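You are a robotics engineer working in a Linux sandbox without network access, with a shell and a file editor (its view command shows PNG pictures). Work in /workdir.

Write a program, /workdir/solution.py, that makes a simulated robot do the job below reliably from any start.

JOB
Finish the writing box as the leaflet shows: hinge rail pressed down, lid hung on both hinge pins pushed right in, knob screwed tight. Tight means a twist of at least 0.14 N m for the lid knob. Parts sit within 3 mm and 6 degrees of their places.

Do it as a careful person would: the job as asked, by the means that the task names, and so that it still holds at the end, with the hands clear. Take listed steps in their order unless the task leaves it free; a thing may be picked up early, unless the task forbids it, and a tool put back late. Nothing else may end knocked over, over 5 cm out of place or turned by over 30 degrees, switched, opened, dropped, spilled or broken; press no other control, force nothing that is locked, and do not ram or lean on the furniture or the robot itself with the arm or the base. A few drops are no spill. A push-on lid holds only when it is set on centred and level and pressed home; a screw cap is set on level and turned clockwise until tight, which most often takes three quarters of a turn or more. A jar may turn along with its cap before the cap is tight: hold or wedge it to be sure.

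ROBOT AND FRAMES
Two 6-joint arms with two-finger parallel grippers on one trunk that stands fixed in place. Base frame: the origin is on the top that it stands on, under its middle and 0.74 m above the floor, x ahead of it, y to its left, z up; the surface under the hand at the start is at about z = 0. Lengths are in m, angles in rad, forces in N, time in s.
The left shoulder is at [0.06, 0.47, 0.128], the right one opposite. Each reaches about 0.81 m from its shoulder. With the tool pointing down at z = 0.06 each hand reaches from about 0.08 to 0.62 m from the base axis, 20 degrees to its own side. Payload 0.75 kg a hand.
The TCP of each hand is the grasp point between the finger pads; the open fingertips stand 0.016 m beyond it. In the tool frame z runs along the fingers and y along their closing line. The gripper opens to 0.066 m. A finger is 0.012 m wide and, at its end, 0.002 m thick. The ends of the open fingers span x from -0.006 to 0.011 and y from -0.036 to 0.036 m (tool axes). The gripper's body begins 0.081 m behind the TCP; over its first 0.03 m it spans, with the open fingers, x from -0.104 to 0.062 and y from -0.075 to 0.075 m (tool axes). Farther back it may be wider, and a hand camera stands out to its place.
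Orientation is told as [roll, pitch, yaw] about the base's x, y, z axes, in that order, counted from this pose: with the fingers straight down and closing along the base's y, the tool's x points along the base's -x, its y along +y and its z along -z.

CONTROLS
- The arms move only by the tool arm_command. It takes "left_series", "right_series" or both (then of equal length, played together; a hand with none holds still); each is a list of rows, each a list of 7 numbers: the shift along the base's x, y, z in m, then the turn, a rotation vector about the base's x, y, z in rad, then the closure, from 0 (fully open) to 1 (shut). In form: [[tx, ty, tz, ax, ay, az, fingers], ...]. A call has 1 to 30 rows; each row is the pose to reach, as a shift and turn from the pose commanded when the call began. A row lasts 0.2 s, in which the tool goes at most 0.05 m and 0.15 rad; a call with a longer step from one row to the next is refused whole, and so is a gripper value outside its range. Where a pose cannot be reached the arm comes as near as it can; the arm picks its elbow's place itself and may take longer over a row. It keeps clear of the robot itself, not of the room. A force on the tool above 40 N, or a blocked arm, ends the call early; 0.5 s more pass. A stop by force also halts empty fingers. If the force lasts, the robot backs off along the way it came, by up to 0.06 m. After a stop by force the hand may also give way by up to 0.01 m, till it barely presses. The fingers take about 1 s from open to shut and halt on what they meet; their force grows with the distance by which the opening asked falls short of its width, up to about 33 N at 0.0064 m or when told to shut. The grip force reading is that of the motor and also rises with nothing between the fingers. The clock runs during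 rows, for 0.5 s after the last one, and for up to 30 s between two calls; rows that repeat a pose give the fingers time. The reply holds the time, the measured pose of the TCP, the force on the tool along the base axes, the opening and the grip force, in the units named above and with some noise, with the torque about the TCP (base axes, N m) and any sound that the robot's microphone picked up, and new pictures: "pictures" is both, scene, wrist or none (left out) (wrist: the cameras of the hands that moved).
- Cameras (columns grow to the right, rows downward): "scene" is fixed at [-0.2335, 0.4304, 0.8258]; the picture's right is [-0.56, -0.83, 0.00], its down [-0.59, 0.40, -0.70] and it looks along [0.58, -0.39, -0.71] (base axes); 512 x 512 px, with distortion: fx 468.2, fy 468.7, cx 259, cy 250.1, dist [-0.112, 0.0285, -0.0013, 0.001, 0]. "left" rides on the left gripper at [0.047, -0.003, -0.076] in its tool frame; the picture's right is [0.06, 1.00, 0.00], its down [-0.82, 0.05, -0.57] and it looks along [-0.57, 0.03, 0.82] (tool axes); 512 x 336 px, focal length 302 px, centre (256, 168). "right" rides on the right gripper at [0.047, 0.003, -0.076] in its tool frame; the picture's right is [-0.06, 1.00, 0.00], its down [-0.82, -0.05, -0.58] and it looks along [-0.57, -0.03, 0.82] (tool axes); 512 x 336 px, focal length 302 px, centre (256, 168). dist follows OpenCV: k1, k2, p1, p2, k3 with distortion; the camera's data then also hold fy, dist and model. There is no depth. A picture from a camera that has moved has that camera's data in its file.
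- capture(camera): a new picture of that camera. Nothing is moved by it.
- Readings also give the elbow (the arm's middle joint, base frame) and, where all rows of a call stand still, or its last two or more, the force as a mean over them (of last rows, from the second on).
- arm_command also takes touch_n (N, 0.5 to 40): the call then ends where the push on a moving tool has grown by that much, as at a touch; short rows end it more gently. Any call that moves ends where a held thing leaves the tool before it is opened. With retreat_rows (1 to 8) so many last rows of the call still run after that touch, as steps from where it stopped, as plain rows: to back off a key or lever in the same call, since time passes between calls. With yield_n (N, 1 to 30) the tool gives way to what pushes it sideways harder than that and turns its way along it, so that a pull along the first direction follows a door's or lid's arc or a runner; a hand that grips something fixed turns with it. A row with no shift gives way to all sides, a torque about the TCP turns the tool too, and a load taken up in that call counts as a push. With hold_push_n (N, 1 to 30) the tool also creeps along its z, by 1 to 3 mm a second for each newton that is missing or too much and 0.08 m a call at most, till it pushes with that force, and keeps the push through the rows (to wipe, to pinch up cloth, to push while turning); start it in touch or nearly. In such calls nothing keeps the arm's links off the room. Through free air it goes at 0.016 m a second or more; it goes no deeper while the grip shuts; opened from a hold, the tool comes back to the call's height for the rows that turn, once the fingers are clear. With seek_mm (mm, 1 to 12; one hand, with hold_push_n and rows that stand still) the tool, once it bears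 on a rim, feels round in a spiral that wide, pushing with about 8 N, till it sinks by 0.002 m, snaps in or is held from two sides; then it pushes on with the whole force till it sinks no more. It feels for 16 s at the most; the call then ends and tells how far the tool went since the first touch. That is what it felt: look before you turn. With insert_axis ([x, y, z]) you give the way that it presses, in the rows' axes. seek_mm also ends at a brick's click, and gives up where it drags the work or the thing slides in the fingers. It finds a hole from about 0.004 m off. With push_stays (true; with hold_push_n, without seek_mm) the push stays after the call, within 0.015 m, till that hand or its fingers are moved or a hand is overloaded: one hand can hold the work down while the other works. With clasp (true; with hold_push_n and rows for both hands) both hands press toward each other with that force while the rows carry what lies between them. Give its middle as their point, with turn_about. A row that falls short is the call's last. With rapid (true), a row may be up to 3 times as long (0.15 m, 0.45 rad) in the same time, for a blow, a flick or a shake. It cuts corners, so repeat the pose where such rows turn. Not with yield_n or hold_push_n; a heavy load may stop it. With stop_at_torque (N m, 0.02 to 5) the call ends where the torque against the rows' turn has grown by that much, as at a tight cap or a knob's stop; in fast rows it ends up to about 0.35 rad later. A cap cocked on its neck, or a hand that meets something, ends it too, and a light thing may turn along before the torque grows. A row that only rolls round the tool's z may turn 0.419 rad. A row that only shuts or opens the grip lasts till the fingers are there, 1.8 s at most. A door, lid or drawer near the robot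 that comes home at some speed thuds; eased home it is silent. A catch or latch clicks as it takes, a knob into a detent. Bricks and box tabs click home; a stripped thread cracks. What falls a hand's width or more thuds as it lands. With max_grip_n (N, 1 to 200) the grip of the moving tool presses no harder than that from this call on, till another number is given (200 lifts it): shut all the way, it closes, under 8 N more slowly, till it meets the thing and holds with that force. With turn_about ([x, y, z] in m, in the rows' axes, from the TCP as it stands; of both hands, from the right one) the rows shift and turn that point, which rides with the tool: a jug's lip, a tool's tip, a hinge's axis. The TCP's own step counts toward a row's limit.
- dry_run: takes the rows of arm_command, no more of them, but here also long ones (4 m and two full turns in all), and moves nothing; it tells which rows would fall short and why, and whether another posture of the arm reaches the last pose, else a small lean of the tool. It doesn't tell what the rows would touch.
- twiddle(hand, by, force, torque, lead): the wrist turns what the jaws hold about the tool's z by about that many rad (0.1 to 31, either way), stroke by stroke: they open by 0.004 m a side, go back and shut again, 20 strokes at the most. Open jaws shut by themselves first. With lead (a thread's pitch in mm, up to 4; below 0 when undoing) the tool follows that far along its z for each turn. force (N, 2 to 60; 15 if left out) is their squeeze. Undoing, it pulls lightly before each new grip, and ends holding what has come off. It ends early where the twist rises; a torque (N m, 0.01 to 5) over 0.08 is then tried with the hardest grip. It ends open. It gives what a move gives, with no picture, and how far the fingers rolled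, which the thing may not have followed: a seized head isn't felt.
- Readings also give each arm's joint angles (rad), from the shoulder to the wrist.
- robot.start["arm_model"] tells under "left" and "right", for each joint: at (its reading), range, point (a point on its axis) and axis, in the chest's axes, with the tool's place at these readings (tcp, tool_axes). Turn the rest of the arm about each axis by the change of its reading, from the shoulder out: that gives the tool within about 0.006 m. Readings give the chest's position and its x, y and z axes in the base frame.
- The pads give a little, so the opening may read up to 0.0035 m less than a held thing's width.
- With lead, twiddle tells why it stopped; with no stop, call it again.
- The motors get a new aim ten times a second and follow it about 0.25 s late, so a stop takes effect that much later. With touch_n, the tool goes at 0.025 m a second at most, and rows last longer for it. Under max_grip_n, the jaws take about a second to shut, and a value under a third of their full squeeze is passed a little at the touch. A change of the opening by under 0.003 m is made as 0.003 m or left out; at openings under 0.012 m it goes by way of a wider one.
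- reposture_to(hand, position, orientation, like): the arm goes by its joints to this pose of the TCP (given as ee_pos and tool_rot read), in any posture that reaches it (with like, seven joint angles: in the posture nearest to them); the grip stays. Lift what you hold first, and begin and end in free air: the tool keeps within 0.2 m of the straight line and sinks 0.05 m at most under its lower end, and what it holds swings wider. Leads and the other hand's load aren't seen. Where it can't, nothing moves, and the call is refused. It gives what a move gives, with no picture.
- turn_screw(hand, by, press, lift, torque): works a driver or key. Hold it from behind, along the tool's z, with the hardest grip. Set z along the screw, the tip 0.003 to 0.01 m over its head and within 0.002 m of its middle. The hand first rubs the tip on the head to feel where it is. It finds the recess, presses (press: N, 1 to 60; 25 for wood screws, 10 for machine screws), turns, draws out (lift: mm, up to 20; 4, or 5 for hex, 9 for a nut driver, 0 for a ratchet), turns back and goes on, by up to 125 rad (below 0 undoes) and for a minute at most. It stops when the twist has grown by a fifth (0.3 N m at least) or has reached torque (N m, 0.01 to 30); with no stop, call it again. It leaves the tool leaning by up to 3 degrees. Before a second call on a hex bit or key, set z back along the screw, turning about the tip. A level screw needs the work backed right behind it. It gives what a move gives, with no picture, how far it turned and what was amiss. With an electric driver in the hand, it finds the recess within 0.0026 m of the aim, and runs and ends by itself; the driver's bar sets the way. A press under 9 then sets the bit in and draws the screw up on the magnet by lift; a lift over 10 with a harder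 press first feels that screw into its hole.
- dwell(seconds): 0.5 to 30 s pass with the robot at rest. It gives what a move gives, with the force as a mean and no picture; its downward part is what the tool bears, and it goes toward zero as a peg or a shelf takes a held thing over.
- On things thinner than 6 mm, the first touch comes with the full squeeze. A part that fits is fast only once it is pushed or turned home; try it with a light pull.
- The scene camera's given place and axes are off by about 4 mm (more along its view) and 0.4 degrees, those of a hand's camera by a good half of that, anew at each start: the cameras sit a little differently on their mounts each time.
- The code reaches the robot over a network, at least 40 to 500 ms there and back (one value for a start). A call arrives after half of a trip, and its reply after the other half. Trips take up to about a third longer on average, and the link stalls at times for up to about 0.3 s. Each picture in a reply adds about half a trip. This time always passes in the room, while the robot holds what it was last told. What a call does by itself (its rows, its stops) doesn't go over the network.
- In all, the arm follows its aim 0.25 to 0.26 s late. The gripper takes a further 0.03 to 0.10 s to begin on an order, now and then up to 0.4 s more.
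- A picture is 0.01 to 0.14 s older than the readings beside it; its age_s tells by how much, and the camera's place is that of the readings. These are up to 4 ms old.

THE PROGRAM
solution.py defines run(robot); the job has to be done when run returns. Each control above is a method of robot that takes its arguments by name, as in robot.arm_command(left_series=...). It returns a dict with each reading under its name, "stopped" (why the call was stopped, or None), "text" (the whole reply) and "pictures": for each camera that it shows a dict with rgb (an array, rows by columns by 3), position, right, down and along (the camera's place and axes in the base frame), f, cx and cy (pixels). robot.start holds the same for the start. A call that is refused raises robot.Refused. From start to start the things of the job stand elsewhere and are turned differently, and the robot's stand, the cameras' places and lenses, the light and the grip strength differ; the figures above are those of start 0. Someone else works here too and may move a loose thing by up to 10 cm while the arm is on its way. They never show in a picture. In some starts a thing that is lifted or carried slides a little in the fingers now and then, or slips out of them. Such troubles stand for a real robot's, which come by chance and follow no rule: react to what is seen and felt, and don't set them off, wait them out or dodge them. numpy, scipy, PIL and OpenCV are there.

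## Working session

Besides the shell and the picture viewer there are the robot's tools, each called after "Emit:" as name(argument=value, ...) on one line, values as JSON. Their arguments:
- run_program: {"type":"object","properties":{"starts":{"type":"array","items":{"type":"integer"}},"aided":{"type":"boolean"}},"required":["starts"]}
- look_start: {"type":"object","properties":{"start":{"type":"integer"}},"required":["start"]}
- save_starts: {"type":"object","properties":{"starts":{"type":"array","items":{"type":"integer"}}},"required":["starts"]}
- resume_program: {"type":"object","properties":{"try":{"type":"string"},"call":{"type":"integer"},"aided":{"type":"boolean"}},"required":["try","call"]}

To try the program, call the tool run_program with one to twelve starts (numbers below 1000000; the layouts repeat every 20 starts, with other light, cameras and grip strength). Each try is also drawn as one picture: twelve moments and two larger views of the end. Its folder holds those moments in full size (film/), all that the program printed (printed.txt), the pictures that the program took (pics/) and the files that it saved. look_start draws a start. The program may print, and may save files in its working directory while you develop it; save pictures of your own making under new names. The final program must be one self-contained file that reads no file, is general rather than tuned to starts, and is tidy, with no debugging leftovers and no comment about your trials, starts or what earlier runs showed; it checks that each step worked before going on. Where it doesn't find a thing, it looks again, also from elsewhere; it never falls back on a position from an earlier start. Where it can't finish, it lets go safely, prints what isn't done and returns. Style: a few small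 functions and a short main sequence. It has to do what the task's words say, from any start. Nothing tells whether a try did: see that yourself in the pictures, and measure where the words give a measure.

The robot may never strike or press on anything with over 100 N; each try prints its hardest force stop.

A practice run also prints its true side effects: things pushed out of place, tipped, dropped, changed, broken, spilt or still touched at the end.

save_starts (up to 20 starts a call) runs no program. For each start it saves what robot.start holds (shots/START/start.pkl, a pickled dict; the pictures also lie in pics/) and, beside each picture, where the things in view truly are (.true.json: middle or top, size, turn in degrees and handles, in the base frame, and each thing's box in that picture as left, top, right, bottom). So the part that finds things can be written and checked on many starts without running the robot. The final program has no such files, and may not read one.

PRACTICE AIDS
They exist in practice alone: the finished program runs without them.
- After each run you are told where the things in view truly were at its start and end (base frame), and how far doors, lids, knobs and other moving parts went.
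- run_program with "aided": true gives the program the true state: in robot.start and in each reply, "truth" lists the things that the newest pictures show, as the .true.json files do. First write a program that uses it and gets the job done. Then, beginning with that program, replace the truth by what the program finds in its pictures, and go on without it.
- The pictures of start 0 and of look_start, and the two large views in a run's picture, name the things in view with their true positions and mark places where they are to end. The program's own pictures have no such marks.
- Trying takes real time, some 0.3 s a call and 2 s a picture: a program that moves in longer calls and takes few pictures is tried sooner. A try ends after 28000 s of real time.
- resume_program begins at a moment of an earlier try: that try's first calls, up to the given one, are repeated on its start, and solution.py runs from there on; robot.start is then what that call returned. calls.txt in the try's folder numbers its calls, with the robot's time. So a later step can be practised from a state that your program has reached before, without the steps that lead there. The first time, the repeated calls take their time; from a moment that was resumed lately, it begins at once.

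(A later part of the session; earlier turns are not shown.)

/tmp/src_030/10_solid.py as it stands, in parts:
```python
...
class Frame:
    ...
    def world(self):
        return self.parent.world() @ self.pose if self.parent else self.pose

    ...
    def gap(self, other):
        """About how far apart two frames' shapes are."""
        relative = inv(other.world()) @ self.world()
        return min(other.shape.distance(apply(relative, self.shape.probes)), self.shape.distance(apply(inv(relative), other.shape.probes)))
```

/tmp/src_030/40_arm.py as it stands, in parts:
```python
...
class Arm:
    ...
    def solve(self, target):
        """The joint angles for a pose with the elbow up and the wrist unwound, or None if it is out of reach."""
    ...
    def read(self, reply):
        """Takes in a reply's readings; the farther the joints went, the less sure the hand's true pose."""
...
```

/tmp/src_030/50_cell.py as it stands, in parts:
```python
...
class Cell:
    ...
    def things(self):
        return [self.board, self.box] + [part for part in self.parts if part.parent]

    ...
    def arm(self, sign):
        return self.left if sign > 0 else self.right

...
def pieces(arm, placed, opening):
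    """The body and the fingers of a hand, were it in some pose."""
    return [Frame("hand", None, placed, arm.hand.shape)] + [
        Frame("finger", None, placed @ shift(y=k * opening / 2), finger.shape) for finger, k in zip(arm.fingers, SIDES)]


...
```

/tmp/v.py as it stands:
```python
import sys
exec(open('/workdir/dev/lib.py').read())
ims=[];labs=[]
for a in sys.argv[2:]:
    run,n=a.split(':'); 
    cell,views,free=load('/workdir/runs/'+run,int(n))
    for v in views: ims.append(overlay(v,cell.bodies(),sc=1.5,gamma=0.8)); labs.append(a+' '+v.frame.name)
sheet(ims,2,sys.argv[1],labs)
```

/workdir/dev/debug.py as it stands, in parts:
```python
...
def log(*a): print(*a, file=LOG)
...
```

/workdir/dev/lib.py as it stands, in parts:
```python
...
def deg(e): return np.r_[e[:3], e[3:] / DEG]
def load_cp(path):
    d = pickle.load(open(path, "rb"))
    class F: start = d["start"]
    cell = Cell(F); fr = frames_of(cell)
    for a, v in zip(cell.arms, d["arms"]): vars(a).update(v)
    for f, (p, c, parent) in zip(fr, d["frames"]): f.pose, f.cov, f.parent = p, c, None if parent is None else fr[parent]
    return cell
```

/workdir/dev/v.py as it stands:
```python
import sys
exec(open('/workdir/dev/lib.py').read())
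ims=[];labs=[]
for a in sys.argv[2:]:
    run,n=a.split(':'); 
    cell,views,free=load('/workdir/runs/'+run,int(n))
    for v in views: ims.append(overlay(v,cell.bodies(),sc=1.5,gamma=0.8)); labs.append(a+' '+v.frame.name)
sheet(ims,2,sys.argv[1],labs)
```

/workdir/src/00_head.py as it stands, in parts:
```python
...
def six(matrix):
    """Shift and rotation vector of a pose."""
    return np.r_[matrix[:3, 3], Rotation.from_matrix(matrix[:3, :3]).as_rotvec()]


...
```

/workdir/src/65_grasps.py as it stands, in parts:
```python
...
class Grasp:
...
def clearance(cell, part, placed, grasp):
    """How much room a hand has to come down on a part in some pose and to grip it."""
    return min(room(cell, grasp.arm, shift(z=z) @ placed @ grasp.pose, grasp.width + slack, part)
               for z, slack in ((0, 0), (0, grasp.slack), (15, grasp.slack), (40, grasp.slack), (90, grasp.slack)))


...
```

View /workdir/runs/031_start1/film.png

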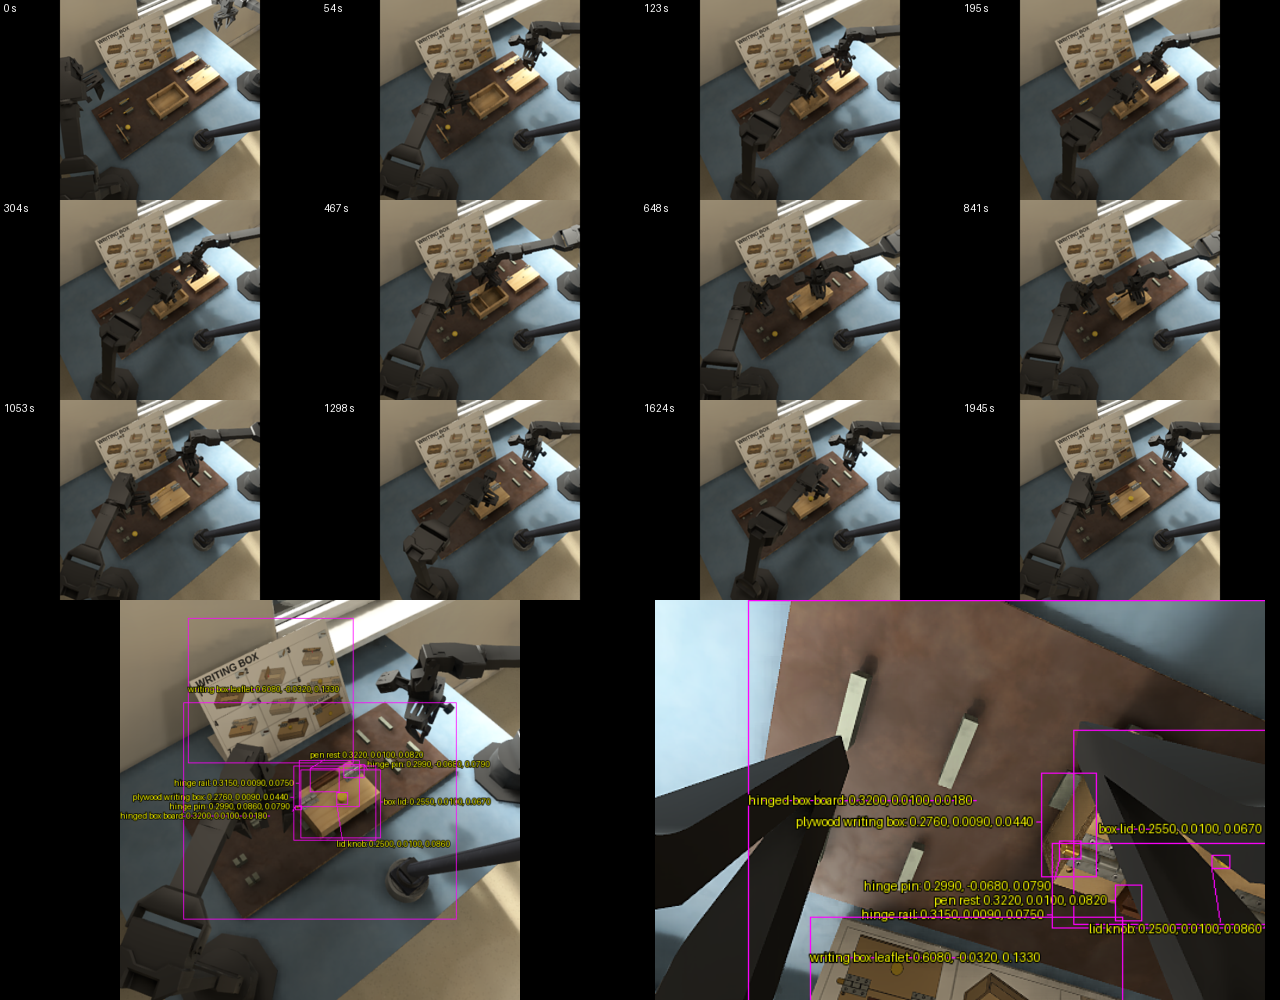

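```bash
cd /workdir && python3 dev/v.py /tmp/a.png 031_start4:3 031_start4:5; grep -v '^      \(left\|right\) moved' runs/031_start10/log.txt | sed -n '/EXPERIMENT/,$p' | grep -v '^  look' | cut -c1-200 | tail -42
```

```text
take hinge rail
      hinge rail moved [ 0.15 -0.73  0.32  0.01 -0.14  0.04] at [  65.26 -252.21   27.99    0.07    0.24   -0.45] est-true [ 0.4 -1.1  0.4] yaw -91.0 tilt 0
      hinge rail moved [ 0.01  0.44 -0.43 -0.04 -0.21 -0.01] at [  64.86 -251.81   27.56    0.03    0.03   -0.53] est-true [ 0.4 -0.7  0. ] yaw -91.0 tilt 0
  take -> right opening 35.0 F [ 0.05 -0.01 -0.04] off [ 0.62 -0.3  -0.46  0.01  0.   -0.06]
carry right hinge rail
watch left
      hinge rail moved [ 0.62  0.82 -2.37  0.19  0.15 -0.08] at [-19.79   2.05  95.41   0.23  -0.57  -0.05] est-true [ 0.5 -0.6  0.1] yaw -90.0 tilt 1
align right hinge rail 0.45
      hinge rail moved [-0.02  0.04  0.06 -0.09 -0.04 -0.06] at [-21.8    0.39  75.63  -0.03  -0.13  -0.14] est-true [ 0.6 -0.4  0.2] yaw -90.0 tilt 0
  align -> [-0.22  0.35 -0.28  0.21  0.35 -0.38]
feed right hinge rail
      hinge rail moved [-0.03 -0.22  0.26 -0.62  0.51  0.17] at [-20.98   0.31  66.43   0.01   0.19   0.19] est-true [ 0.5 -0.8 -0.1] yaw -90.0 tilt 0
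  feed -> 1.4 [1.12 0.38 1.36 0.52 0.38 1.38] F [ 0.6 -0.6  7.9]
press right 12
  press -> False [-0.68 -0.98 12.57]
press right 20
   TEXT call 152 heard: snap
  press -> True [-1.03 -0.84 18.07]
release right hinge rail
confirm hinge rail
      hinge rail moved [-0.51 -0.7  -0.96  0.14 -0.06 -0.18] at [-21.25   0.18  65.38  -0.18  -0.24   0.11] est-true [ 0.1  0.2 -0. ] yaw -90.0 tilt 0
checkpoint fit_lid_lid call 158
========= fit_lid lid clock 328.8
direct_grasp lid
  direct_grasp -> [0] 1
take lid
      GLIDE call 161 right far 135 err [ 0.1   1.5   9.39  0.63 -0.45  0.13] F [ 0.4  0.9 -1.5]
      lid moved [ 0.57  0.99 -0.6   0.46 -0.41 -0.01] at [ -19.96 -244.78   34.97   -0.13    0.38   18.83] est-true [-0.5  0.2 -0.6] yaw -71.0 tilt 0
      lid moved [ 0.34  0.17  0.19  0.09 -0.03  0.13] at [ -20.1  -245.36   35.15   -0.03    0.36   18.94] est-true [-0.2  0.4 -0.4] yaw -71.0 tilt 0
  take -> right opening 3.6 F [ 1.15  1.02 -0.09] off [ 0.35 -1.26  0.17  0.14 -0.12 -0.07]
carry right lid
   TEXT call 169 stopped in row 6 (right hand): the held thing left the tool; the commanded pose is now the measured one
TROUBLE call 169 the right arm stopped: stopped in row 6 (right hand): the held thing left the tool; the commanded pose is now the measured one
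checkpoint call175 call 175
search lid
close_views lid
  recognise 40 lid ['right', 'right'] t 11 q 0.94 [ -20.63 -245.19   35.41    0.08    0.13   19.25] est-true [-0.3 -0.1 -0.4] yaw -71.0 tilt 0
close_views lid
  recognise 43 lid ['right', 'right'] t 11 q 0.94 [ -20.57 -245.31   35.1     0.27   -0.01   19.3 ] est-true [-0.2 -0.3 -0.8] yaw -71.0 tilt 0
direct_grasp lid
  direct_grasp -> [] 0
relay lid
```

View /tmp/a.png

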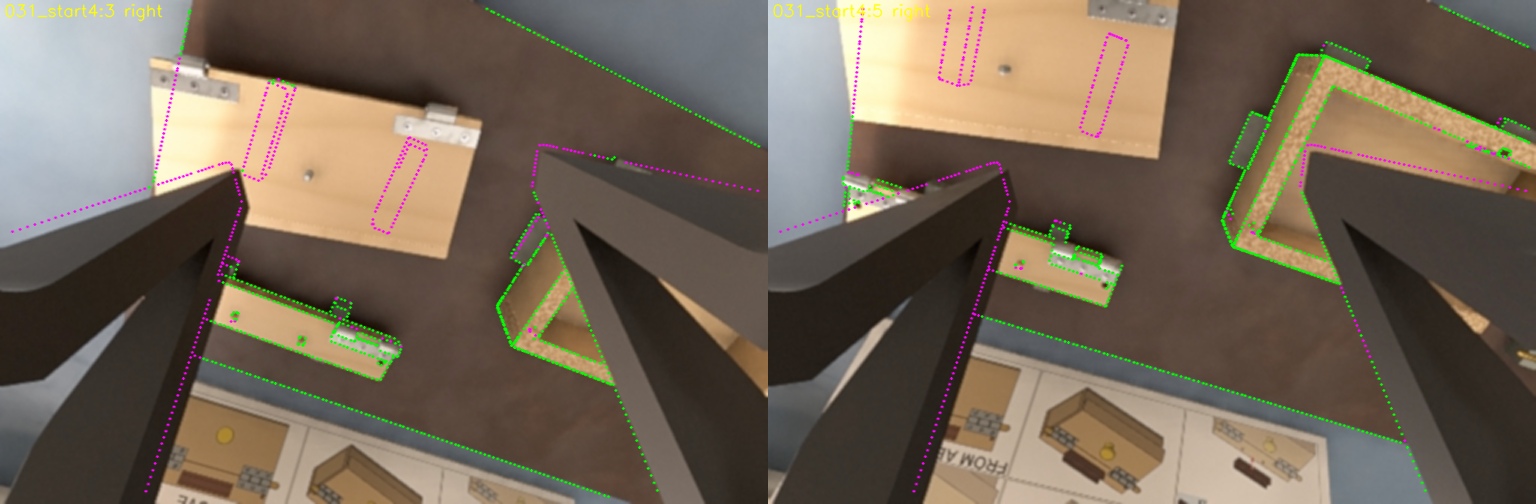

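```bash
cd /workdir && cat > /tmp/t.py <<'E'
exec(open('/workdir/dev/lib.py').read())
for f in ('031_start10/cp_fit_lid_lid.pkl','031_start10/cp_call175.pkl','028_start9/cp_fit_lid_lid.pkl'):
    cell=load_cp('/workdir/runs/'+f); p=cell.lid; arm=cell.right
    print(f,deg(six(cell.board.pose)),deg(six(cell.box.pose)),deg(six(cell.partition.pose)),deg(six(cell.rail.pose)))
    for g in p.grasps[:9]:
        T=cell.box.world()@p.seat@g
        print(round(clearance(cell,p,cell.box.world()@p.seat,Grasp(arm,g,p.width)),1),arm.solve(T),[(t.name,round(min(x.gap(t) for x in pieces(arm,T,21)),1)) for t in cell.things()+[cell.leaflet] if t is not p and min(x.gap(t) for x in pieces(arm,T,21))<10])
print(cell.right.limits)
E
python3 /tmp/t.py; grep -h "direct_grasp ->" runs/028_*/log.txt runs/031*/log.txt | tr '\n' ' '
```

```text
031_start10/cp_fit_lid_lid.pkl [369.23  62.28  -0.    -0.     0.    -0.04] [ 0.37 -0.07  0.05  0.01  0.02 -0.06] [-44.38  29.74  21.03  -0.01  -0.06   0.01] [-21.8   0.   65.    0.    0.    0. ]
9.6 [ 1.16  0.73  0.93 -0.02  1.28  0.12] [('box', np.float64(9.6))]
-99 None []
-99 None []
-99 [ 1.13  0.73  0.92  0.06  1.29 -0.27] [('box', np.float64(9.6))]
-99 None []
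-99 None []
-99 [ 1.18  0.75  0.89 -0.1   1.32  0.5 ] []
-99 None []
-99 None []
031_start10/cp_call175.pkl [369.23  62.28  -0.    -0.     0.    -0.04] [ 0.93  1.36  0.06  0.01  0.02 -0.07] [-44.38  29.74  21.03  -0.01  -0.06   0.01] [-21.8   0.   65.    0.    0.    0. ]
-99 [ 1.16  0.73  0.92 -0.02  1.28  0.12] [('box', np.float64(9.6))]
-99 None []
-99 None []
-99 [ 1.13  0.74  0.91  0.06  1.29 -0.27] [('box', np.float64(9.6))]
-99 None []
-99 None []
-99 [ 1.18  0.75  0.88 -0.1   1.32  0.5 ] []
-99 None []
-99 None []
028_start9/cp_fit_lid_lid.pkl [368.21  48.76  -0.    -0.     0.     0.33] [ 0.22 -0.22  0.05 -0.01  0.01 -0.2 ] [-44.6   29.86  21.02   0.31  -0.03   0.01] [-21.8   0.   65.    0.    0.    0. ]
9.6 [ 1.15  0.67  1.04 -0.02  1.23  0.1 ] [('box', np.float64(9.6))]
-99 [1.14 0.92 0.56 0.   1.66 0.09] []
-99 None []
9.6 [ 1.12  0.67  1.03  0.06  1.24 -0.29] [('box', np.float64(9.6))]
-99 [ 1.14  0.91  0.57 -0.    1.66 -0.26] []
-99 None []
10.5 [ 1.17  0.68  1.01 -0.1   1.27  0.49] []
-99 [1.14 0.91 0.57 0.   1.66 0.44] []
-99 None []
[[-3.05  3.05]
 [-1.82  1.22]
 [ 0.03  3.11]
 [-3.05  3.05]
 [-1.83  2.2 ]
 [-3.05  3.05]]
  direct_grasp -> [0] 6   direct_grasp -> [0] 5   direct_grasp -> [1] 36   direct_grasp -> [2] 36   direct_grasp -> [0] 4   direct_grasp -> [0] 4   direct_grasp -> [] 4   direct_grasp -> [0] 1   direct_grasp -> [1] 4   direct_grasp -> [0] 10   direct_grasp -> [0] 2   direct_grasp -> [0] 6   direct_grasp -> [0] 4   direct_grasp -> [0] 26   direct_grasp -> [0] 4   direct_grasp -> [0] 4   direct_grasp -> [] 4   direct_grasp -> [0] 2   direct_grasp -> [1] 4   direct_grasp -> [0] 10   direct_grasp -> [0] 10   direct_grasp -> [0] 3   direct_grasp -> [0] 6   direct_grasp -> [0] 5   direct_grasp -> [6] 36   direct_grasp -> [0] 4   direct_grasp ->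 [0] 4   direct_grasp -> [] 4   direct_grasp -> [0] 2   direct_grasp -> [1] 4   direct_grasp -> [0] 10   direct_grasp -> [0] 3   direct_grasp -> [0] 6   direct_grasp -> [0] 6   direct_grasp -> [0] 6   direct_grasp -> [0] 6   direct_grasp -> [0] 4   direct_grasp -> [0] 26   direct_grasp -> [0] 26   direct_grasp -> [0] 4   direct_grasp -> [0] 4   direct_grasp -> [] 4   direct_grasp -> [0] 2   direct_grasp -> [1] 4   direct_grasp -> [0] 10   direct_grasp -> [0] 3   direct_grasp -> [0] 6   direct_grasp -> [0] 2   direct_grasp -> [0] 6   direct_grasp -> [0] 4   direct_grasp -> [0] 4   direct_grasp -> [] 4   direct_grasp -> [1] 3   direct_grasp -> [1] 4   direct_grasp -> [0] 10   direct_grasp -> [0] 3   direct_grasp -> [0] 6   direct_grasp -> [0] 4   direct_grasp -> [2] 4   direct_grasp -> [0] 29   direct_grasp -> [0] 4   direct_grasp -> [0] 4   direct_grasp -> [] 4   direct_grasp -> [0] 2   direct_grasp -> [1] 4   direct_grasp -> [1] 4   direct_grasp -> [0] 10   direct_grasp -> [0] 10   direct_grasp -> [] 10   direct_grasp -> [0] 3   direct_grasp -> [0] 6   direct_grasp -> [0] 1   direct_grasp -> [0] 1   direct_grasp -> [0] 1   direct_grasp -> [] 0   direct_grasp -> [0] 4   direct_grasp -> [0] 5   direct_grasp -> [0] 5   direct_grasp -> [0] 36   direct_grasp -> [0] 36   direct_grasp -> [0] 4   direct_grasp -> [0] 4   direct_grasp -> [] 4   direct_grasp -> [0] 1   direct_grasp -> [1] 4   direct_grasp -> [0] 10   direct_grasp -> [] 10   direct_grasp -> [0] 2   direct_grasp -> [0] 2 
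```

```bash
cd /workdir && grep -v '^      \(left\|right\) moved' runs/031_start1/log.txt | grep -v '^  look\|GLIDE' | sed -n '/=== fit_partition/,/=== fit_rail/p' | cut -c1-175 | grep -v REFIT | head -70
```

```text
========= fit_partition partition clock 89.9
direct_grasp partition
  direct_grasp -> [0] 6
take partition
      partition moved [-1.51  0.04  0.92 -0.08 -0.71 -0.  ] at [-65.07 291.35  18.83   0.15  -0.84  -0.26] est-true [-1.7  0.2  0.8] yaw -90.0 tilt 0
      partition moved [ 1.37 -0.05 -1.19 -0.14 -0.34  0.03] at [-63.69 291.29  17.67   0.01  -1.18  -0.22] est-true [-0.5  0.2 -0.3] yaw -90.0 tilt 0
  take -> left opening 4.8 F [-0.06 -0.33 -0.46] off [-0.31 -0.41  0.5   0.17 -0.11  0.01]
carry left partition
watch right
      partition moved [-1.8   0.28 -1.46  1.08  4.32  0.08] at [-46.54  28.69  96.19   1.04   4.07   0.28] est-true [-0.3 -0.7  0.1] yaw -90.0 tilt 5
align left partition 0.4
      partition moved [ 0.49 -0.6   0.4  -0.83 -0.24  0.12] at [-44.07  28.49  68.02  -1.14  -0.34   0.18] est-true [-0.2 -0.4  0. ] yaw -90.0 tilt 1
      partition moved [-0.25  0.08 -0.17  0.09 -0.29 -0.03] at [-46.46  32.65  65.91   0.36  -0.     0.17] est-true [-0.5  0.3 -0.1] yaw -90.0 tilt 1
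      partition moved [0.28 0.08 0.07 0.11 0.31 0.02] at [-44.73  30.28  66.74   0.2    0.21  -0.11] est-true [ 0.3 -0.  -0.2] yaw -90.0 tilt 1
  align -> [ 0.27  0.38 -0.07  0.27  0.18 -0.44]
feed left partition
      partition moved [-0.1   0.97 -0.21  1.49 -0.53 -0.05] at [-44.05  30.48  63.51   1.27  -0.81  -0.08] est-true [-0.3  0.7 -0.5] yaw -90.0 tilt 0
  feed -> 43.2 [ 0.96  0.55 41.79  0.95  0.4  43.23] F [-2.4  3.1  5.4]
align left partition 0.4
      partition moved [ 0.2  -0.22  0.14 -0.45  0.27 -0.  ] at [-44.92  30.15  67.11  -0.34   0.26   0.05] est-true [ 0.2 -0.1  0.1] yaw -90.0 tilt 1
  align -> [ 0.08  0.11  0.35  0.08  0.2  -0.12]
feed left partition
      partition moved [-0.07  0.13 -0.26  0.29 -0.32 -0.05] at [-44.44  30.47  63.14   0.09  -0.48   0.08] est-true [-0.4 -0.1  0.2] yaw -90.0 tilt 1
  feed -> 42.6 [ 0.56  0.4  41.71  0.56  0.54 42.57] F [ 0.3 -0.8  6.2]
align left partition 0.4
      partition moved [ 0.15 -0.14 -0.11 -0.32  0.    0.05] at [-44.82  29.35  67.1   -0.42   0.05  -0.2 ] est-true [ 0.2 -0.3  0.1] yaw -90.0 tilt 1
      partition moved [-0.08  0.06  0.03  0.08  0.1  -0.01] at [-45.24  29.76  66.48   0.15   0.12  -0.27] est-true [-0.2  0.  -0.5] yaw -90.0 tilt 1
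      partition moved [ 0.11  0.64 -0.12  0.87 -0.14 -0.04] at [-44.8   30.23  67.09   0.72  -0.16  -0.04] est-true [ 0.2  0.2 -0.9] yaw -90.0 tilt 1
  align -> [ 0.2   0.26 -0.05  0.2   0.2   0.23]
feed left partition
      partition moved [-0.28 -1.42  0.89 -1.75 -0.01  0.14] at [-44.95  26.15  65.16  -2.29  -0.26   0.31] est-true [ 0.1 -0.7  0.2] yaw -90.0 tilt 2
  feed -> 44.4 [ 0.05 -4.13 43.94  0.05 -3.57 44.39] F [ 1.3 -1.1  6.5]
align left partition 0.4
      partition moved [ 0.32  0.42 -0.11  0.39 -0.03 -0.09] at [-44.66  30.28  67.35   0.27  -0.12   0.11] est-true [0.3 0.4 0.4] yaw -90.0 tilt 0
  align -> [0.34 0.19 0.24 0.34 0.38 0.46]
feed left partition
      partition moved [-0.21 -0.14 -0.09 -0.04 -0.25  0.05] at [-44.67  29.79  63.44  -0.5   -0.44   0.2 ] est-true [-0.7 -0.  -0.5] yaw -90.0 tilt 1
  feed -> 42.8 [ 0.34 -0.39 42.05  0.33 -0.03 42.83] F [-1.3 -0.5  7.4]
align left partition 0.4
      partition moved [ 0.16  0.2   0.13  0.13  0.41 -0.06] at [-44.82  30.32  67.36   0.08   0.33  -0.26] est-true [-0.6  0.2  0.4] yaw -90.0 tilt 1
      partition moved [ 0.05  0.23 -0.08  0.31 -0.08 -0.01] at [-45.01  30.22  67.31   0.3   -0.04  -0.11] est-true [0.1 0.  0.4] yaw -90.0 tilt 1
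  align -> [-0.01  0.31  0.28 -0.01  0.13  0.35]
feed left partition
      partition moved [-0.15 -0.58 -0.07 -0.59 -0.29  0.04] at [-44.61  29.11  63.97  -1.08  -0.5    0.18] est-true [-0.4  0.1  0. ] yaw -90.0 tilt 1
  feed -> 43.4 [ 0.4  -1.05 42.53  0.39 -0.72 43.41] F [ 0.8 -0.1  7.2]
TROUBLE call 177 the partition does not go in
checkpoint call180 call 180
watch right
      partition moved [ 0.02 -0.09  0.22 -0.23  0.5   0.04] at [-45.24  30.86  69.16  -0.19   0.36   0.14] est-true [0.2 0.3 0.2] yaw -90.0 tilt 1
align left partition 0.4
      partition moved [-0.24 -0.31  0.05 -0.53 -0.05 -0.01] at [-45.55  28.15  67.08  -0.51   0.03   0.06] est-true [-0.2 -0.2  0.2] yaw -90.0 tilt 0
      partition moved [0.14 0.17 0.05 0.24 0.24 0.01] at [-44.89  30.08  67.23   0.07   0.1   -0.14] est-true [-0.6  0.3  0.3] yaw -90.0 tilt 0
  align -> [ 0.11  0.2   0.32  0.11 -0.05  0.14]
feed left partition
      partition moved [ 0.    0.11 -0.26  0.08 -0.31  0.03] at [-45.12  29.84  20.85   0.07  -0.25   0.08] est-true [ 0.1 -0.  -0.1] yaw -90.0 tilt 0
  feed -> 0.1 [-0.12 -0.23 -0.37 -0.12 -0.09  0.07] F [-0.8  1.9  5.5]
press left 15
  press -> False [ 0.24 -0.56 15.56]
confirm partition
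      partition moved [ 0.    0.02 -0.03  0.05 -0.11 -0.04] at [-45.12  29.91  20.8    0.15  -0.34   0.04] est-true [ 0.   0.1 -0.1] yaw -90.0 tilt 0
release left partition
confirm partition
      partition moved [0.   0.4  0.54 0.12 0.14 0.07] at [-45.53  30.41  20.95   0.27  -0.2    0.1 ] est-true [-0.3 -0.3  0. ] yaw -90.0 tilt 0
checkpoint fit_rail_hinge_rail call 227
========= fit_rail hinge rail clock 433.2
```

```bash
cd /workdir && for r in 1 6; do grep -v '^      \(left\|right\) moved' runs/031_start$r/log.txt | grep -v '^  look\|GLIDE' | sed -n '/=== fit_lid/,/=== fit_pin/p' | sed 's/moved \[[^]]*\]//' | cut -c1-150 | grep -v "REFIT\|^align\|^feed\|^watch\|^close" | head -64; echo; done
```

```text
========= fit_lid lid clock 605.1
direct_grasp lid
  direct_grasp -> [0] 29
take lid
      lid  at [  -2.68 -250.2    35.49   -0.19    0.1    -0.16] est-true [-1.   0.3 -0.3] yaw -90.0 tilt 0
      lid  at [  -2.45 -250.07   35.26   -0.04    0.1    -0.09] est-true [-1.1  0.6 -0.5] yaw -90.0 tilt 0
  take -> right opening 3.6 F [ 0.19  0.92 -0.57] off [-0.06  0.95  0.53  0.3  -0.02  0.33]
carry right lid
      lid  at [-33.18   1.51 126.14   0.27  -0.39   0.13] est-true [-0.9 -0.5  0. ] yaw -90.0 tilt 0
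EXPERIMENT drop lid at [-33.43  -1.96  66.06  -0.17  -0.24  -0.47]
TROUBLE call 315 the right arm stopped: dropped on purpose
checkpoint call318 call 318
      lid  at [-32.53  -2.25  65.15  -0.07  -0.2   -0.66] est-true [-0.1 -0.8 -0.8] yaw -90.0 tilt 0
      lid  at [-32.32   0.1   69.38  -0.28  -0.21   0.01] est-true [ 0.  -0.  -0.6] yaw -90.0 tilt 0
  align -> [0.49 0.1  0.72 0.47 0.1  0.03]
      lid  at [-31.24   2.14  65.01  -0.01  -0.27  -0.06] est-true [-0.7 -0.7 -1. ] yaw -90.0 tilt 0
  feed -> 9.5 [-9.51  2.14  0.02 -9.37  2.14  0.  ] F [-1.7 -1.1  0.2]
      lid  at [-32.77   0.09  68.85   0.54  -0.18  -0.17] est-true [-0.3 -0.7 -1.1] yaw -90.0 tilt 1
      lid  at [-33.19   0.62  69.1    0.25   0.03  -0.21] est-true [-0.6 -0.3 -0.7] yaw -90.0 tilt 0
  align -> [-0.64  0.62 -0.2  -0.14  0.61  0.4 ]
      lid  at [-30.39   0.97  65.01   0.    -0.2   -0.05] est-true [ 0.2 -0.7 -0.9] yaw -90.0 tilt 0
  feed -> 8.7 [-8.66  0.97  0.01 -8.53  0.97  0.02] F [-2.5 -1.8 -0.6]
      lid  at [-32.97  -0.73  69.11   0.1    0.36  -0.09] est-true [-0.5 -0.2 -0.4] yaw -90.0 tilt 1
  align -> [-0.28 -0.73 -0.01 -0.05 -0.73  0.23]
      lid  at [-30.19   0.6   65.09  -0.04  -0.13  -0.3 ] est-true [ 0.  -0.2 -0.8] yaw -90.0 tilt 0
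  feed -> 8.8 [-8.76  0.6   0.13 -8.01  0.6   0.05] F [-2.5 -1.4  1. ]
      lid  at [-32.35   0.47  68.49   0.29   0.35  -0.21] est-true [-0.2 -0.3 -0. ] yaw -90.0 tilt 1
      lid  at [-32.63   0.03  69.33   0.25   0.06  -0.1 ] est-true [-0.5 -0.7 -0.4] yaw -90.0 tilt 0
  align -> [0.05 0.03 0.03 0.3  0.02 0.64]
      lid  at [-23.17  -0.18  64.91   0.03  -0.25  -1.36] est-true [ 0.  -1.  -1.1] yaw -92.0 tilt 0
  feed -> 3.0 [-3.03 -0.16 -0.13  0.29 -0.2  -0.05] F [-0.8 -0.4 -0.8]
      lid  at [-33.13   0.19  68.55   0.13   0.14  -0.48] est-true [ 0.1 -0.5 -0.1] yaw -91.0 tilt 0
  align -> [-0.92  0.19 -0.6   0.25  0.19 -0.29]
      lid  at [-22.9   -0.21  64.98  -0.01  -0.29  -1.18] est-true [-0.8 -0.1 -1. ] yaw -91.0 tilt 0
  feed -> 2.5 [-2.53 -0.2  -0.02  0.34 -0.23 -0.03] F [-0.4 -0.4 -1.1]
TROUBLE call 406 the lid does not go in
checkpoint call409 call 409
      lid  at [-33.4    0.75  69.01   0.47   0.16  -0.74] est-true [-0.1 -0.7 -0.6] yaw -91.0 tilt 1
      lid  at [-32.5    0.1   68.26   0.16   0.02  -0.39] est-true [-0.2 -0.6 -0.5] yaw -90.0 tilt 0
      lid  at [-32.74   0.06  69.82   0.01   0.04   0.08] est-true [-0.6 -0.1 -0.9] yaw -90.0 tilt 0
      lid  at [-33.07  -0.61  68.86  -0.05   0.03  -0.13] est-true [ 0.2 -0.6 -0.9] yaw -90.0 tilt 0
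  align -> [-0.42 -0.61 -0.08 -0.11 -0.61 -0.2 ]
      lid  at [-23.14   0.27  65.01   0.05  -0.01  -1.42] est-true [-0.  -0.7 -0.7] yaw -92.0 tilt 0
  feed -> 3.1 [-3.07  0.29 -0.05  0.39  0.25  0.08] F [-2.2 -2.7 -2. ]
      lid  at [-33.26   0.06  68.5    0.06   0.13  -0.73] est-true [ 0.  -0.4 -0.1] yaw -91.0 tilt 0
  align -> [-1.35  0.07 -0.58  0.43  0.06 -0.43]
      lid  at [-21.84   0.07  64.96   0.01  -0.18  -0.53] est-true [-0.7 -0.3 -0.9] yaw -91.0 tilt 0
  feed -> 0.7 [-0.68  0.08 -0.05  0.6   0.07 -0.02] F [-1.4 -2.6 -2.4]
release right lid
confirm lid
      lid  at [-21.91   0.43  64.79   0.01   0.05  -0.44] est-true [-0.7 -0.1 -0.9] yaw -91.0 tilt 0
checkpoint fit_pin_left_pin call 447
========= fit_pin left pin clock 861.0

========= fit_lid lid clock 334.5
direct_grasp lid
  direct_grasp -> [0] 36
take lid
      lid  at [  -0.54 -249.88   35.33   -0.35   -0.02    0.06] est-true [-0.8  0.7 -0.6] yaw -90.0 tilt 0
      lid  at [  -0.36 -250.03   35.38   -0.08    0.04    0.19] est-true [-0.9  0.5 -0.5] yaw -90.0 tilt 0
  take -> right opening 3.6 F [ 2.59  1.27 -0.06] off [ 0.21 -0.32 -0.28  0.12 -0.06 -0.03]
carry right lid
      lid  at [-31.24   0.81 126.27   0.5   -0.43  -0.17] est-true [-0.5  0.7  0.1] yaw -90.0 tilt 0
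      lid  at [-32.88  -0.63  68.74   0.15  -0.1   -0.06] est-true [-0.3 -1.  -1.2] yaw -90.0 tilt 0
  align -> [-0.16 -0.63 -0.44 -0.01 -0.63 -0.08]
      lid  at [-22.64   0.06  64.95  -0.11  -0.06  -0.97] est-true [-0.9 -0.3 -0.9] yaw -91.0 tilt 0
  feed -> 2.0 [-2.03  0.07  0.08  0.35  0.05 -0.19] F [ 0.6  1.9 -1.5]
      lid  at [-22.54  -0.07  64.96  -0.06  -0.04  -0.88] est-true [-0.8 -0.3 -0.9] yaw -91.0 tilt 0
      lid  at [-22.27  -0.18  64.91  -0.03  -0.14  -0.73] est-true [-0.6 -0.6 -1. ] yaw -91.0 tilt 0
      lid  at [-22.57  -0.55  64.99  -0.01  -0.14  -0.57] est-true [-0.8 -0.2 -0.9] yaw -91.0 tilt 0
release right lid
confirm lid
      lid  at [-22.64  -0.41  65.    -0.15   0.    -0.61] est-true [-0.8 -0.2 -0.8] yaw -91.0 tilt 0
TROUBLE call 218 the lid does not sit right
checkpoint call220 call 220
direct_grasp lid
  direct_grasp -> [0] 36
take lid
      lid  at [-22.47  -0.02  64.59  -0.12   0.15  -0.44] est-true [-0.5 -0.  -1.1] yaw -91.0 tilt 0
      lid  at [-22.37  -0.46  64.6    0.12   0.22  -0.28] est-true [-0.4 -0.5 -1. ] yaw -91.0 tilt 0
  take -> right opening 3.6 F [1.4  2.47 0.23] off [-0.02  0.61 -0.12  0.19 -0.21 -0.15]
      lid  at [-22.49  -0.7   64.91  -0.13  -0.22  -0.57] est-true [-0.7 -0.6 -1. ] yaw -91.0 tilt 0
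      lid  at [-22.25   0.45  64.93  -0.14  -0.15  -0.36] est-true [-0.4 -0.5 -1. ] yaw -91.0 tilt 0
      lid  at [-21.8    0.69  64.94  -0.09   0.1   -0.17] est-true [-0.  -0.4 -0.8] yaw -90.0 tilt 0
release right lid
confirm lid
      lid  at [-21.51   0.71  64.75  -0.1    0.16  -0.07] est-true [-0.7 -0.5 -0.9] yaw -90.0 tilt 0
checkpoint fit_pin_left_pin call 243
========= fit_pin left pin clock 442.6
```

```bash
cd /workdir && python3 - <<'E'
import glob,re,collections
st=collections.defaultdict(list)
for f in sorted(glob.glob('runs/02[8-9]_*/log.txt')+glob.glob('runs/03*/log.txt')):
    name=None; cur=collections.defaultdict(list)
    for l in open(f):
        if l.startswith('feed '): name=l.split(None,2)[2].strip()
        if l.startswith('  feed ->'): cur[name].append(l.split()[2])
    for k,v in cur.items(): st[k].append('/'.join(v))
for k,v in st.items(): print(k,' | '.join(v))
E
grep -v '^      \(left\|right\) moved' runs/031_start1/log.txt | grep -v '^  look\|GLIDE' | sed -n '/=== fit_knob/,$p' | sed 's/moved \[[^]]*\]//' | cut -c1-210 | grep -v "^align\|^feed\|^watch\|^close" | head -90
```

```text
partition 0.1 | 44.4/0.0 | 42.9/0.2 | 2.3 | 0.0 | 29.1/0.2 | 0.6 | 43.4/43.2/42.8/42.9/0.1 | 0.2 | 44.1/0.7 | 42.9/0.6 | 43.2/42.6/44.4/42.8/43.4/0.1 | 0.2 | 0.1
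hinge rail 1.4 | 1.4 | 0.3 | 1.4 | 1.4 | 1.4 | 1.6
lid -0.6 | 7.8/8.2/0.8 | 9.0/-0.7 | 0.7 | -0.5 | 9.5/8.7/8.8/3.0/2.5/3.1/0.7 | 2.0
left pin 50.1/-1.6 | 29.7 | -0.7 | 0.7 | -1.5 | -0.7 | -2.4
right pin 10.7 | 49.6/13.0 | -0.4 | 49.5/30.8 | 26.8 | inf/32.3 | 30.3
knob 2.8 | 2.7 | 2.6 | 2.8 | 2.7 | 2.7 | 2.8
pen rest -0.0 | 0.1 | 4.1 | -0.2 | -0.6
========= fit_knob knob clock 1197.7
direct_grasp knob
  direct_grasp -> [0] 10
take knob
      knob  at [-45.44 249.31  14.29  -1.91  -0.3   -9.46] est-true [50.5  8.7 -0.4] yaw -175.0 tilt 0
      REFIT knob at [-45.97 250.51  14.2   -1.83  -0.23  -9.44] est-true [50.   9.9 -0.5] yaw -175.0 tilt 0 [0.08, 0.11, 0.09, 0.09, 0.09, 0.07, 0.12, 0.11, 0.09, 0.09, 0.1, 0.11]
TROUBLE call 605 the knob is not where it was
checkpoint call607 call 607
search knob
  recognise 103 knob ['left', 'left'] t 7 q 0.87 [ -97.    241.19   14.56    0.52   -1.34 -110.63] est-true [-0.2  0.3 -0.4] yaw -175.0 tilt 0
  recognise 106 knob ['left', 'left'] t 7 q 0.90 [-97.51 241.79  14.66   0.98   0.88 -39.8 ] est-true [-0.4  0.5 -0.3] yaw -175.0 tilt 0
direct_grasp knob
  direct_grasp -> [0] 10
take knob
      knob  at [-97.24 242.7   14.48   0.99   0.36  20.01] est-true [-0.5  0.6 -0.2] yaw -175.0 tilt 0
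      knob  at [-96.22 243.47  14.65   0.73   0.68  19.95] est-true [-0.3  0.5 -0. ] yaw -175.0 tilt 0
  take -> left opening 24.299999999999997 F [ 0.    0.04 -0.56] off [-0.06  0.9  -0.55  0.42 -0.08  0.14]
carry left knob
EXPERIMENT drop knob at [-78.05  59.38 104.48   0.99   0.01   4.91]
TROUBLE call 636 the left arm stopped: dropped on purpose
checkpoint call642 call 642
search knob
  recognise 111 knob ['left', 'left'] t 9 q 0.88 [ -38.68   67.3    97.98  114.19 -137.99    0.59] est-true [ 0.2 -0.9 -0. ] yaw -1.0 tilt 180
  recognise 114 knob ['left', 'left'] t 9 q 0.88 [-38.85  67.36  98.04 145.91 104.99  -1.38] est-true [ 0.  -0.8  0. ] yaw -1.0 tilt 180
direct_grasp knob
  direct_grasp -> [] 10
relay knob
  relay -> ('right', 16, array([ 9.,  0., -2.]), array([-0.71, -0.  ,  0.71])) ('left', 25.5, array([ 0.,  0., 22.]), array([ 0.  , -0.77, -0.64]))
take knob
      knob  at [ -39.48   67.36   97.94   63.74 -167.63    0.63] est-true [ 0.3 -0.5  0.2] yaw -1.0 tilt 180
      REFIT knob at [ -39.48   67.36   97.94   63.74 -167.63    0.63] est-true [ 0.3 -0.5  0.2] yaw -1.0 tilt 180 [0.62, 0.62, 0.62, 0.62, 0.33, 0.61, 0.64, 0.62, 0.36, 0.16, 0.35, 0.29]
      knob  at [ -39.62   67.3    98.17   64.04 -167.44    0.52] est-true [ 0.7 -0.7  0.4] yaw -1.0 tilt 180
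      REFIT knob at [ -39.62   67.3    98.17   64.04 -167.44    0.52] est-true [ 0.7 -0.7  0.4] yaw -1.0 tilt 180 [0.65, 0.64, 0.64, 0.65, 0.62, 0.31, 0.65, 0.31, 0.65, 0.4, 0.26, 0.62]
  take -> right opening 14.8 F [ 0.11 -0.25  0.13] off [ 0.29  0.26 -0.08 -0.04  0.08 -0.12]
hand_over knob
      knob  at [ -29.16  -23.61  187.92   -7.93 -104.68  -74.59] est-true [ 1.7 -2.9  1.2] yaw -20.0 tilt 95
take knob
      knob  at [ -28.78  -22.13  187.59   -7.59 -104.21  -74.06] est-true [ 1.7 -1.3  0.9] yaw -20.0 tilt 95
      knob  at [ -29.28  -22.38  187.65   -8.55 -103.7   -74.72] est-true [ 1.1 -1.3  1.1] yaw -20.0 tilt 95
  take -> left opening 23.8 F [ 0.69 -0.85 -0.22] off [-0.2  -0.46  0.13 -0.25  0.21 -0.08]
carry left knob
      knob  at [-72.27   1.45 109.45  -0.76   0.02  -3.29] est-true [ 0.   1.1 -0.3] yaw -138.0 tilt 0
      knob  at [-70.95   0.44  87.49  -0.35  -1.13  -0.37] est-true [ 0.2  1.2 -0.2] yaw -134.0 tilt 0
      REFIT knob at [-70.95   0.44  87.49  -0.35  -1.13  -0.37] est-true [ 0.2  1.2 -0.2] yaw -134.0 tilt 0 [0.7, 0.7, 0.66, 0.71, 0.33, 0.67, 0.7, 0.71, 0.48, 0.34, 0.68, 0.33]
  align -> [ 0.25  0.44 -0.51 -0.22  0.59 -0.52]
      knob  at [-71.48  -0.07  76.7   -1.37  -0.34  -0.37] est-true [-0.3  0.7 -0. ] yaw -134.0 tilt 0
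  feed -> 2.7 [-0.28 -0.07  2.7  -0.42  0.5   2.69] F [-1.2  4.2  3.1]
release left knob
screw knob
      knob  at [-71.43  -0.    76.79  -1.16  -0.3   -0.2 ] est-true [-0.5  0.3  0.1] yaw -134.0 tilt 0
   TEXT call 728 fingers rolled: 11.257
   TEXT call 728 strokes: 6
      knob  at [-71.51   0.22  75.36  -1.09  -0.43  -0.2 ] est-true [-0.3 -0.7 -0.3] yaw -56.0 tilt 0
   TEXT call 743 fingers rolled: 8.255
   TEXT call 743 strokes: 5
      knob  at [-71.5    0.21  74.16  -0.96  -0.42  -0.18] est-true [-0.3 -0.8 -0.5] yaw 150.0 tilt 0
   TEXT call 758 fingers rolled: 4.782
   TEXT call 758 strokes: 4
   TEXT call 758 stopped: the twist at the wrist rose to the torque asked for
confirm knob
      knob  at [-71.55   0.49  73.66  -0.33   0.55  -0.65] est-true [-0.3 -0.  -0. ] yaw -133.0 tilt 0
checkpoint fit_rest_pen_rest call 765
========= fit_rest pen rest clock 1805.7
direct_grasp pen rest
  direct_grasp -> [0] 3
take pen rest
      pen rest  at [ 89.5  301.34  22.73   0.09   0.08  -0.13] est-true [ 0.2  0.  -0.6] yaw -90.0 tilt 0
      pen rest  at [ 88.84 301.16  22.94   0.4    0.09  -0.08] est-true [ 0.2 -0.1 -0.4] yaw -90.0 tilt 0
  take -> left opening 18.8 F [ 2.05 -0.6  -0.03] off [ 0.4  -0.23  0.66  0.12 -0.14  0.22]
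carry left pen rest
      pen rest  at [  2.15   1.91 126.57  -0.95   0.43  -0.25] est-true [0.4 1.2 0.3] yaw -90.0 tilt 1
EXPERIMENT drop pen rest at [ 1.98 -1.52 84.27 -0.15 -0.31 -0.17]
TROUBLE call 785 the left arm stopped: dropped on purpose
checkpoint call788 call 788
      pen rest  at [ 1.68  0.36 74.46 -0.34  0.89 -0.29] est-true [0.  1.4 0.2] yaw -90.0 tilt 0
press left 15
  press -> False [-1.02  1.19 15.73]
confirm pen rest
      pen rest  at [ 1.49  0.98 74.23  0.09  0.25 -0.32] est-true [ 0.8  0.9 -0.1] yaw -90.0 tilt 0
release left pen rest
confirm pen rest
      pen rest  at [ 1.44  0.76 74.22 -0.16  0.67 -0.47] est-true [ 0.7  0.4 -0.1] yaw -90.0 tilt 0
checkpoint fit_pin_left_pin call 799
========= fit_pin left pin clock 1869.9
      left pin  at [-21.48  95.78  79.29  -0.34  -0.61  -0.7 ] est-true [-0.1  0.8  0.6] yaw 2.0 tilt 90
drive_pin left pin 4
      left pin  at [-21.45  95.85  79.32  -0.3   -0.62  -0.5 ] est-true [0.2 1.1 0.7] yaw 2.0 tilt 90
      left pin  at [-21.48  94.77  79.43  -0.03  -0.01  -0.03] est-true [0.1 0.7 0.7] yaw 0.0 tilt 90
checkpoint fit_pin_right_pin call 818
========= fit_pin right pin clock 1909.0
```

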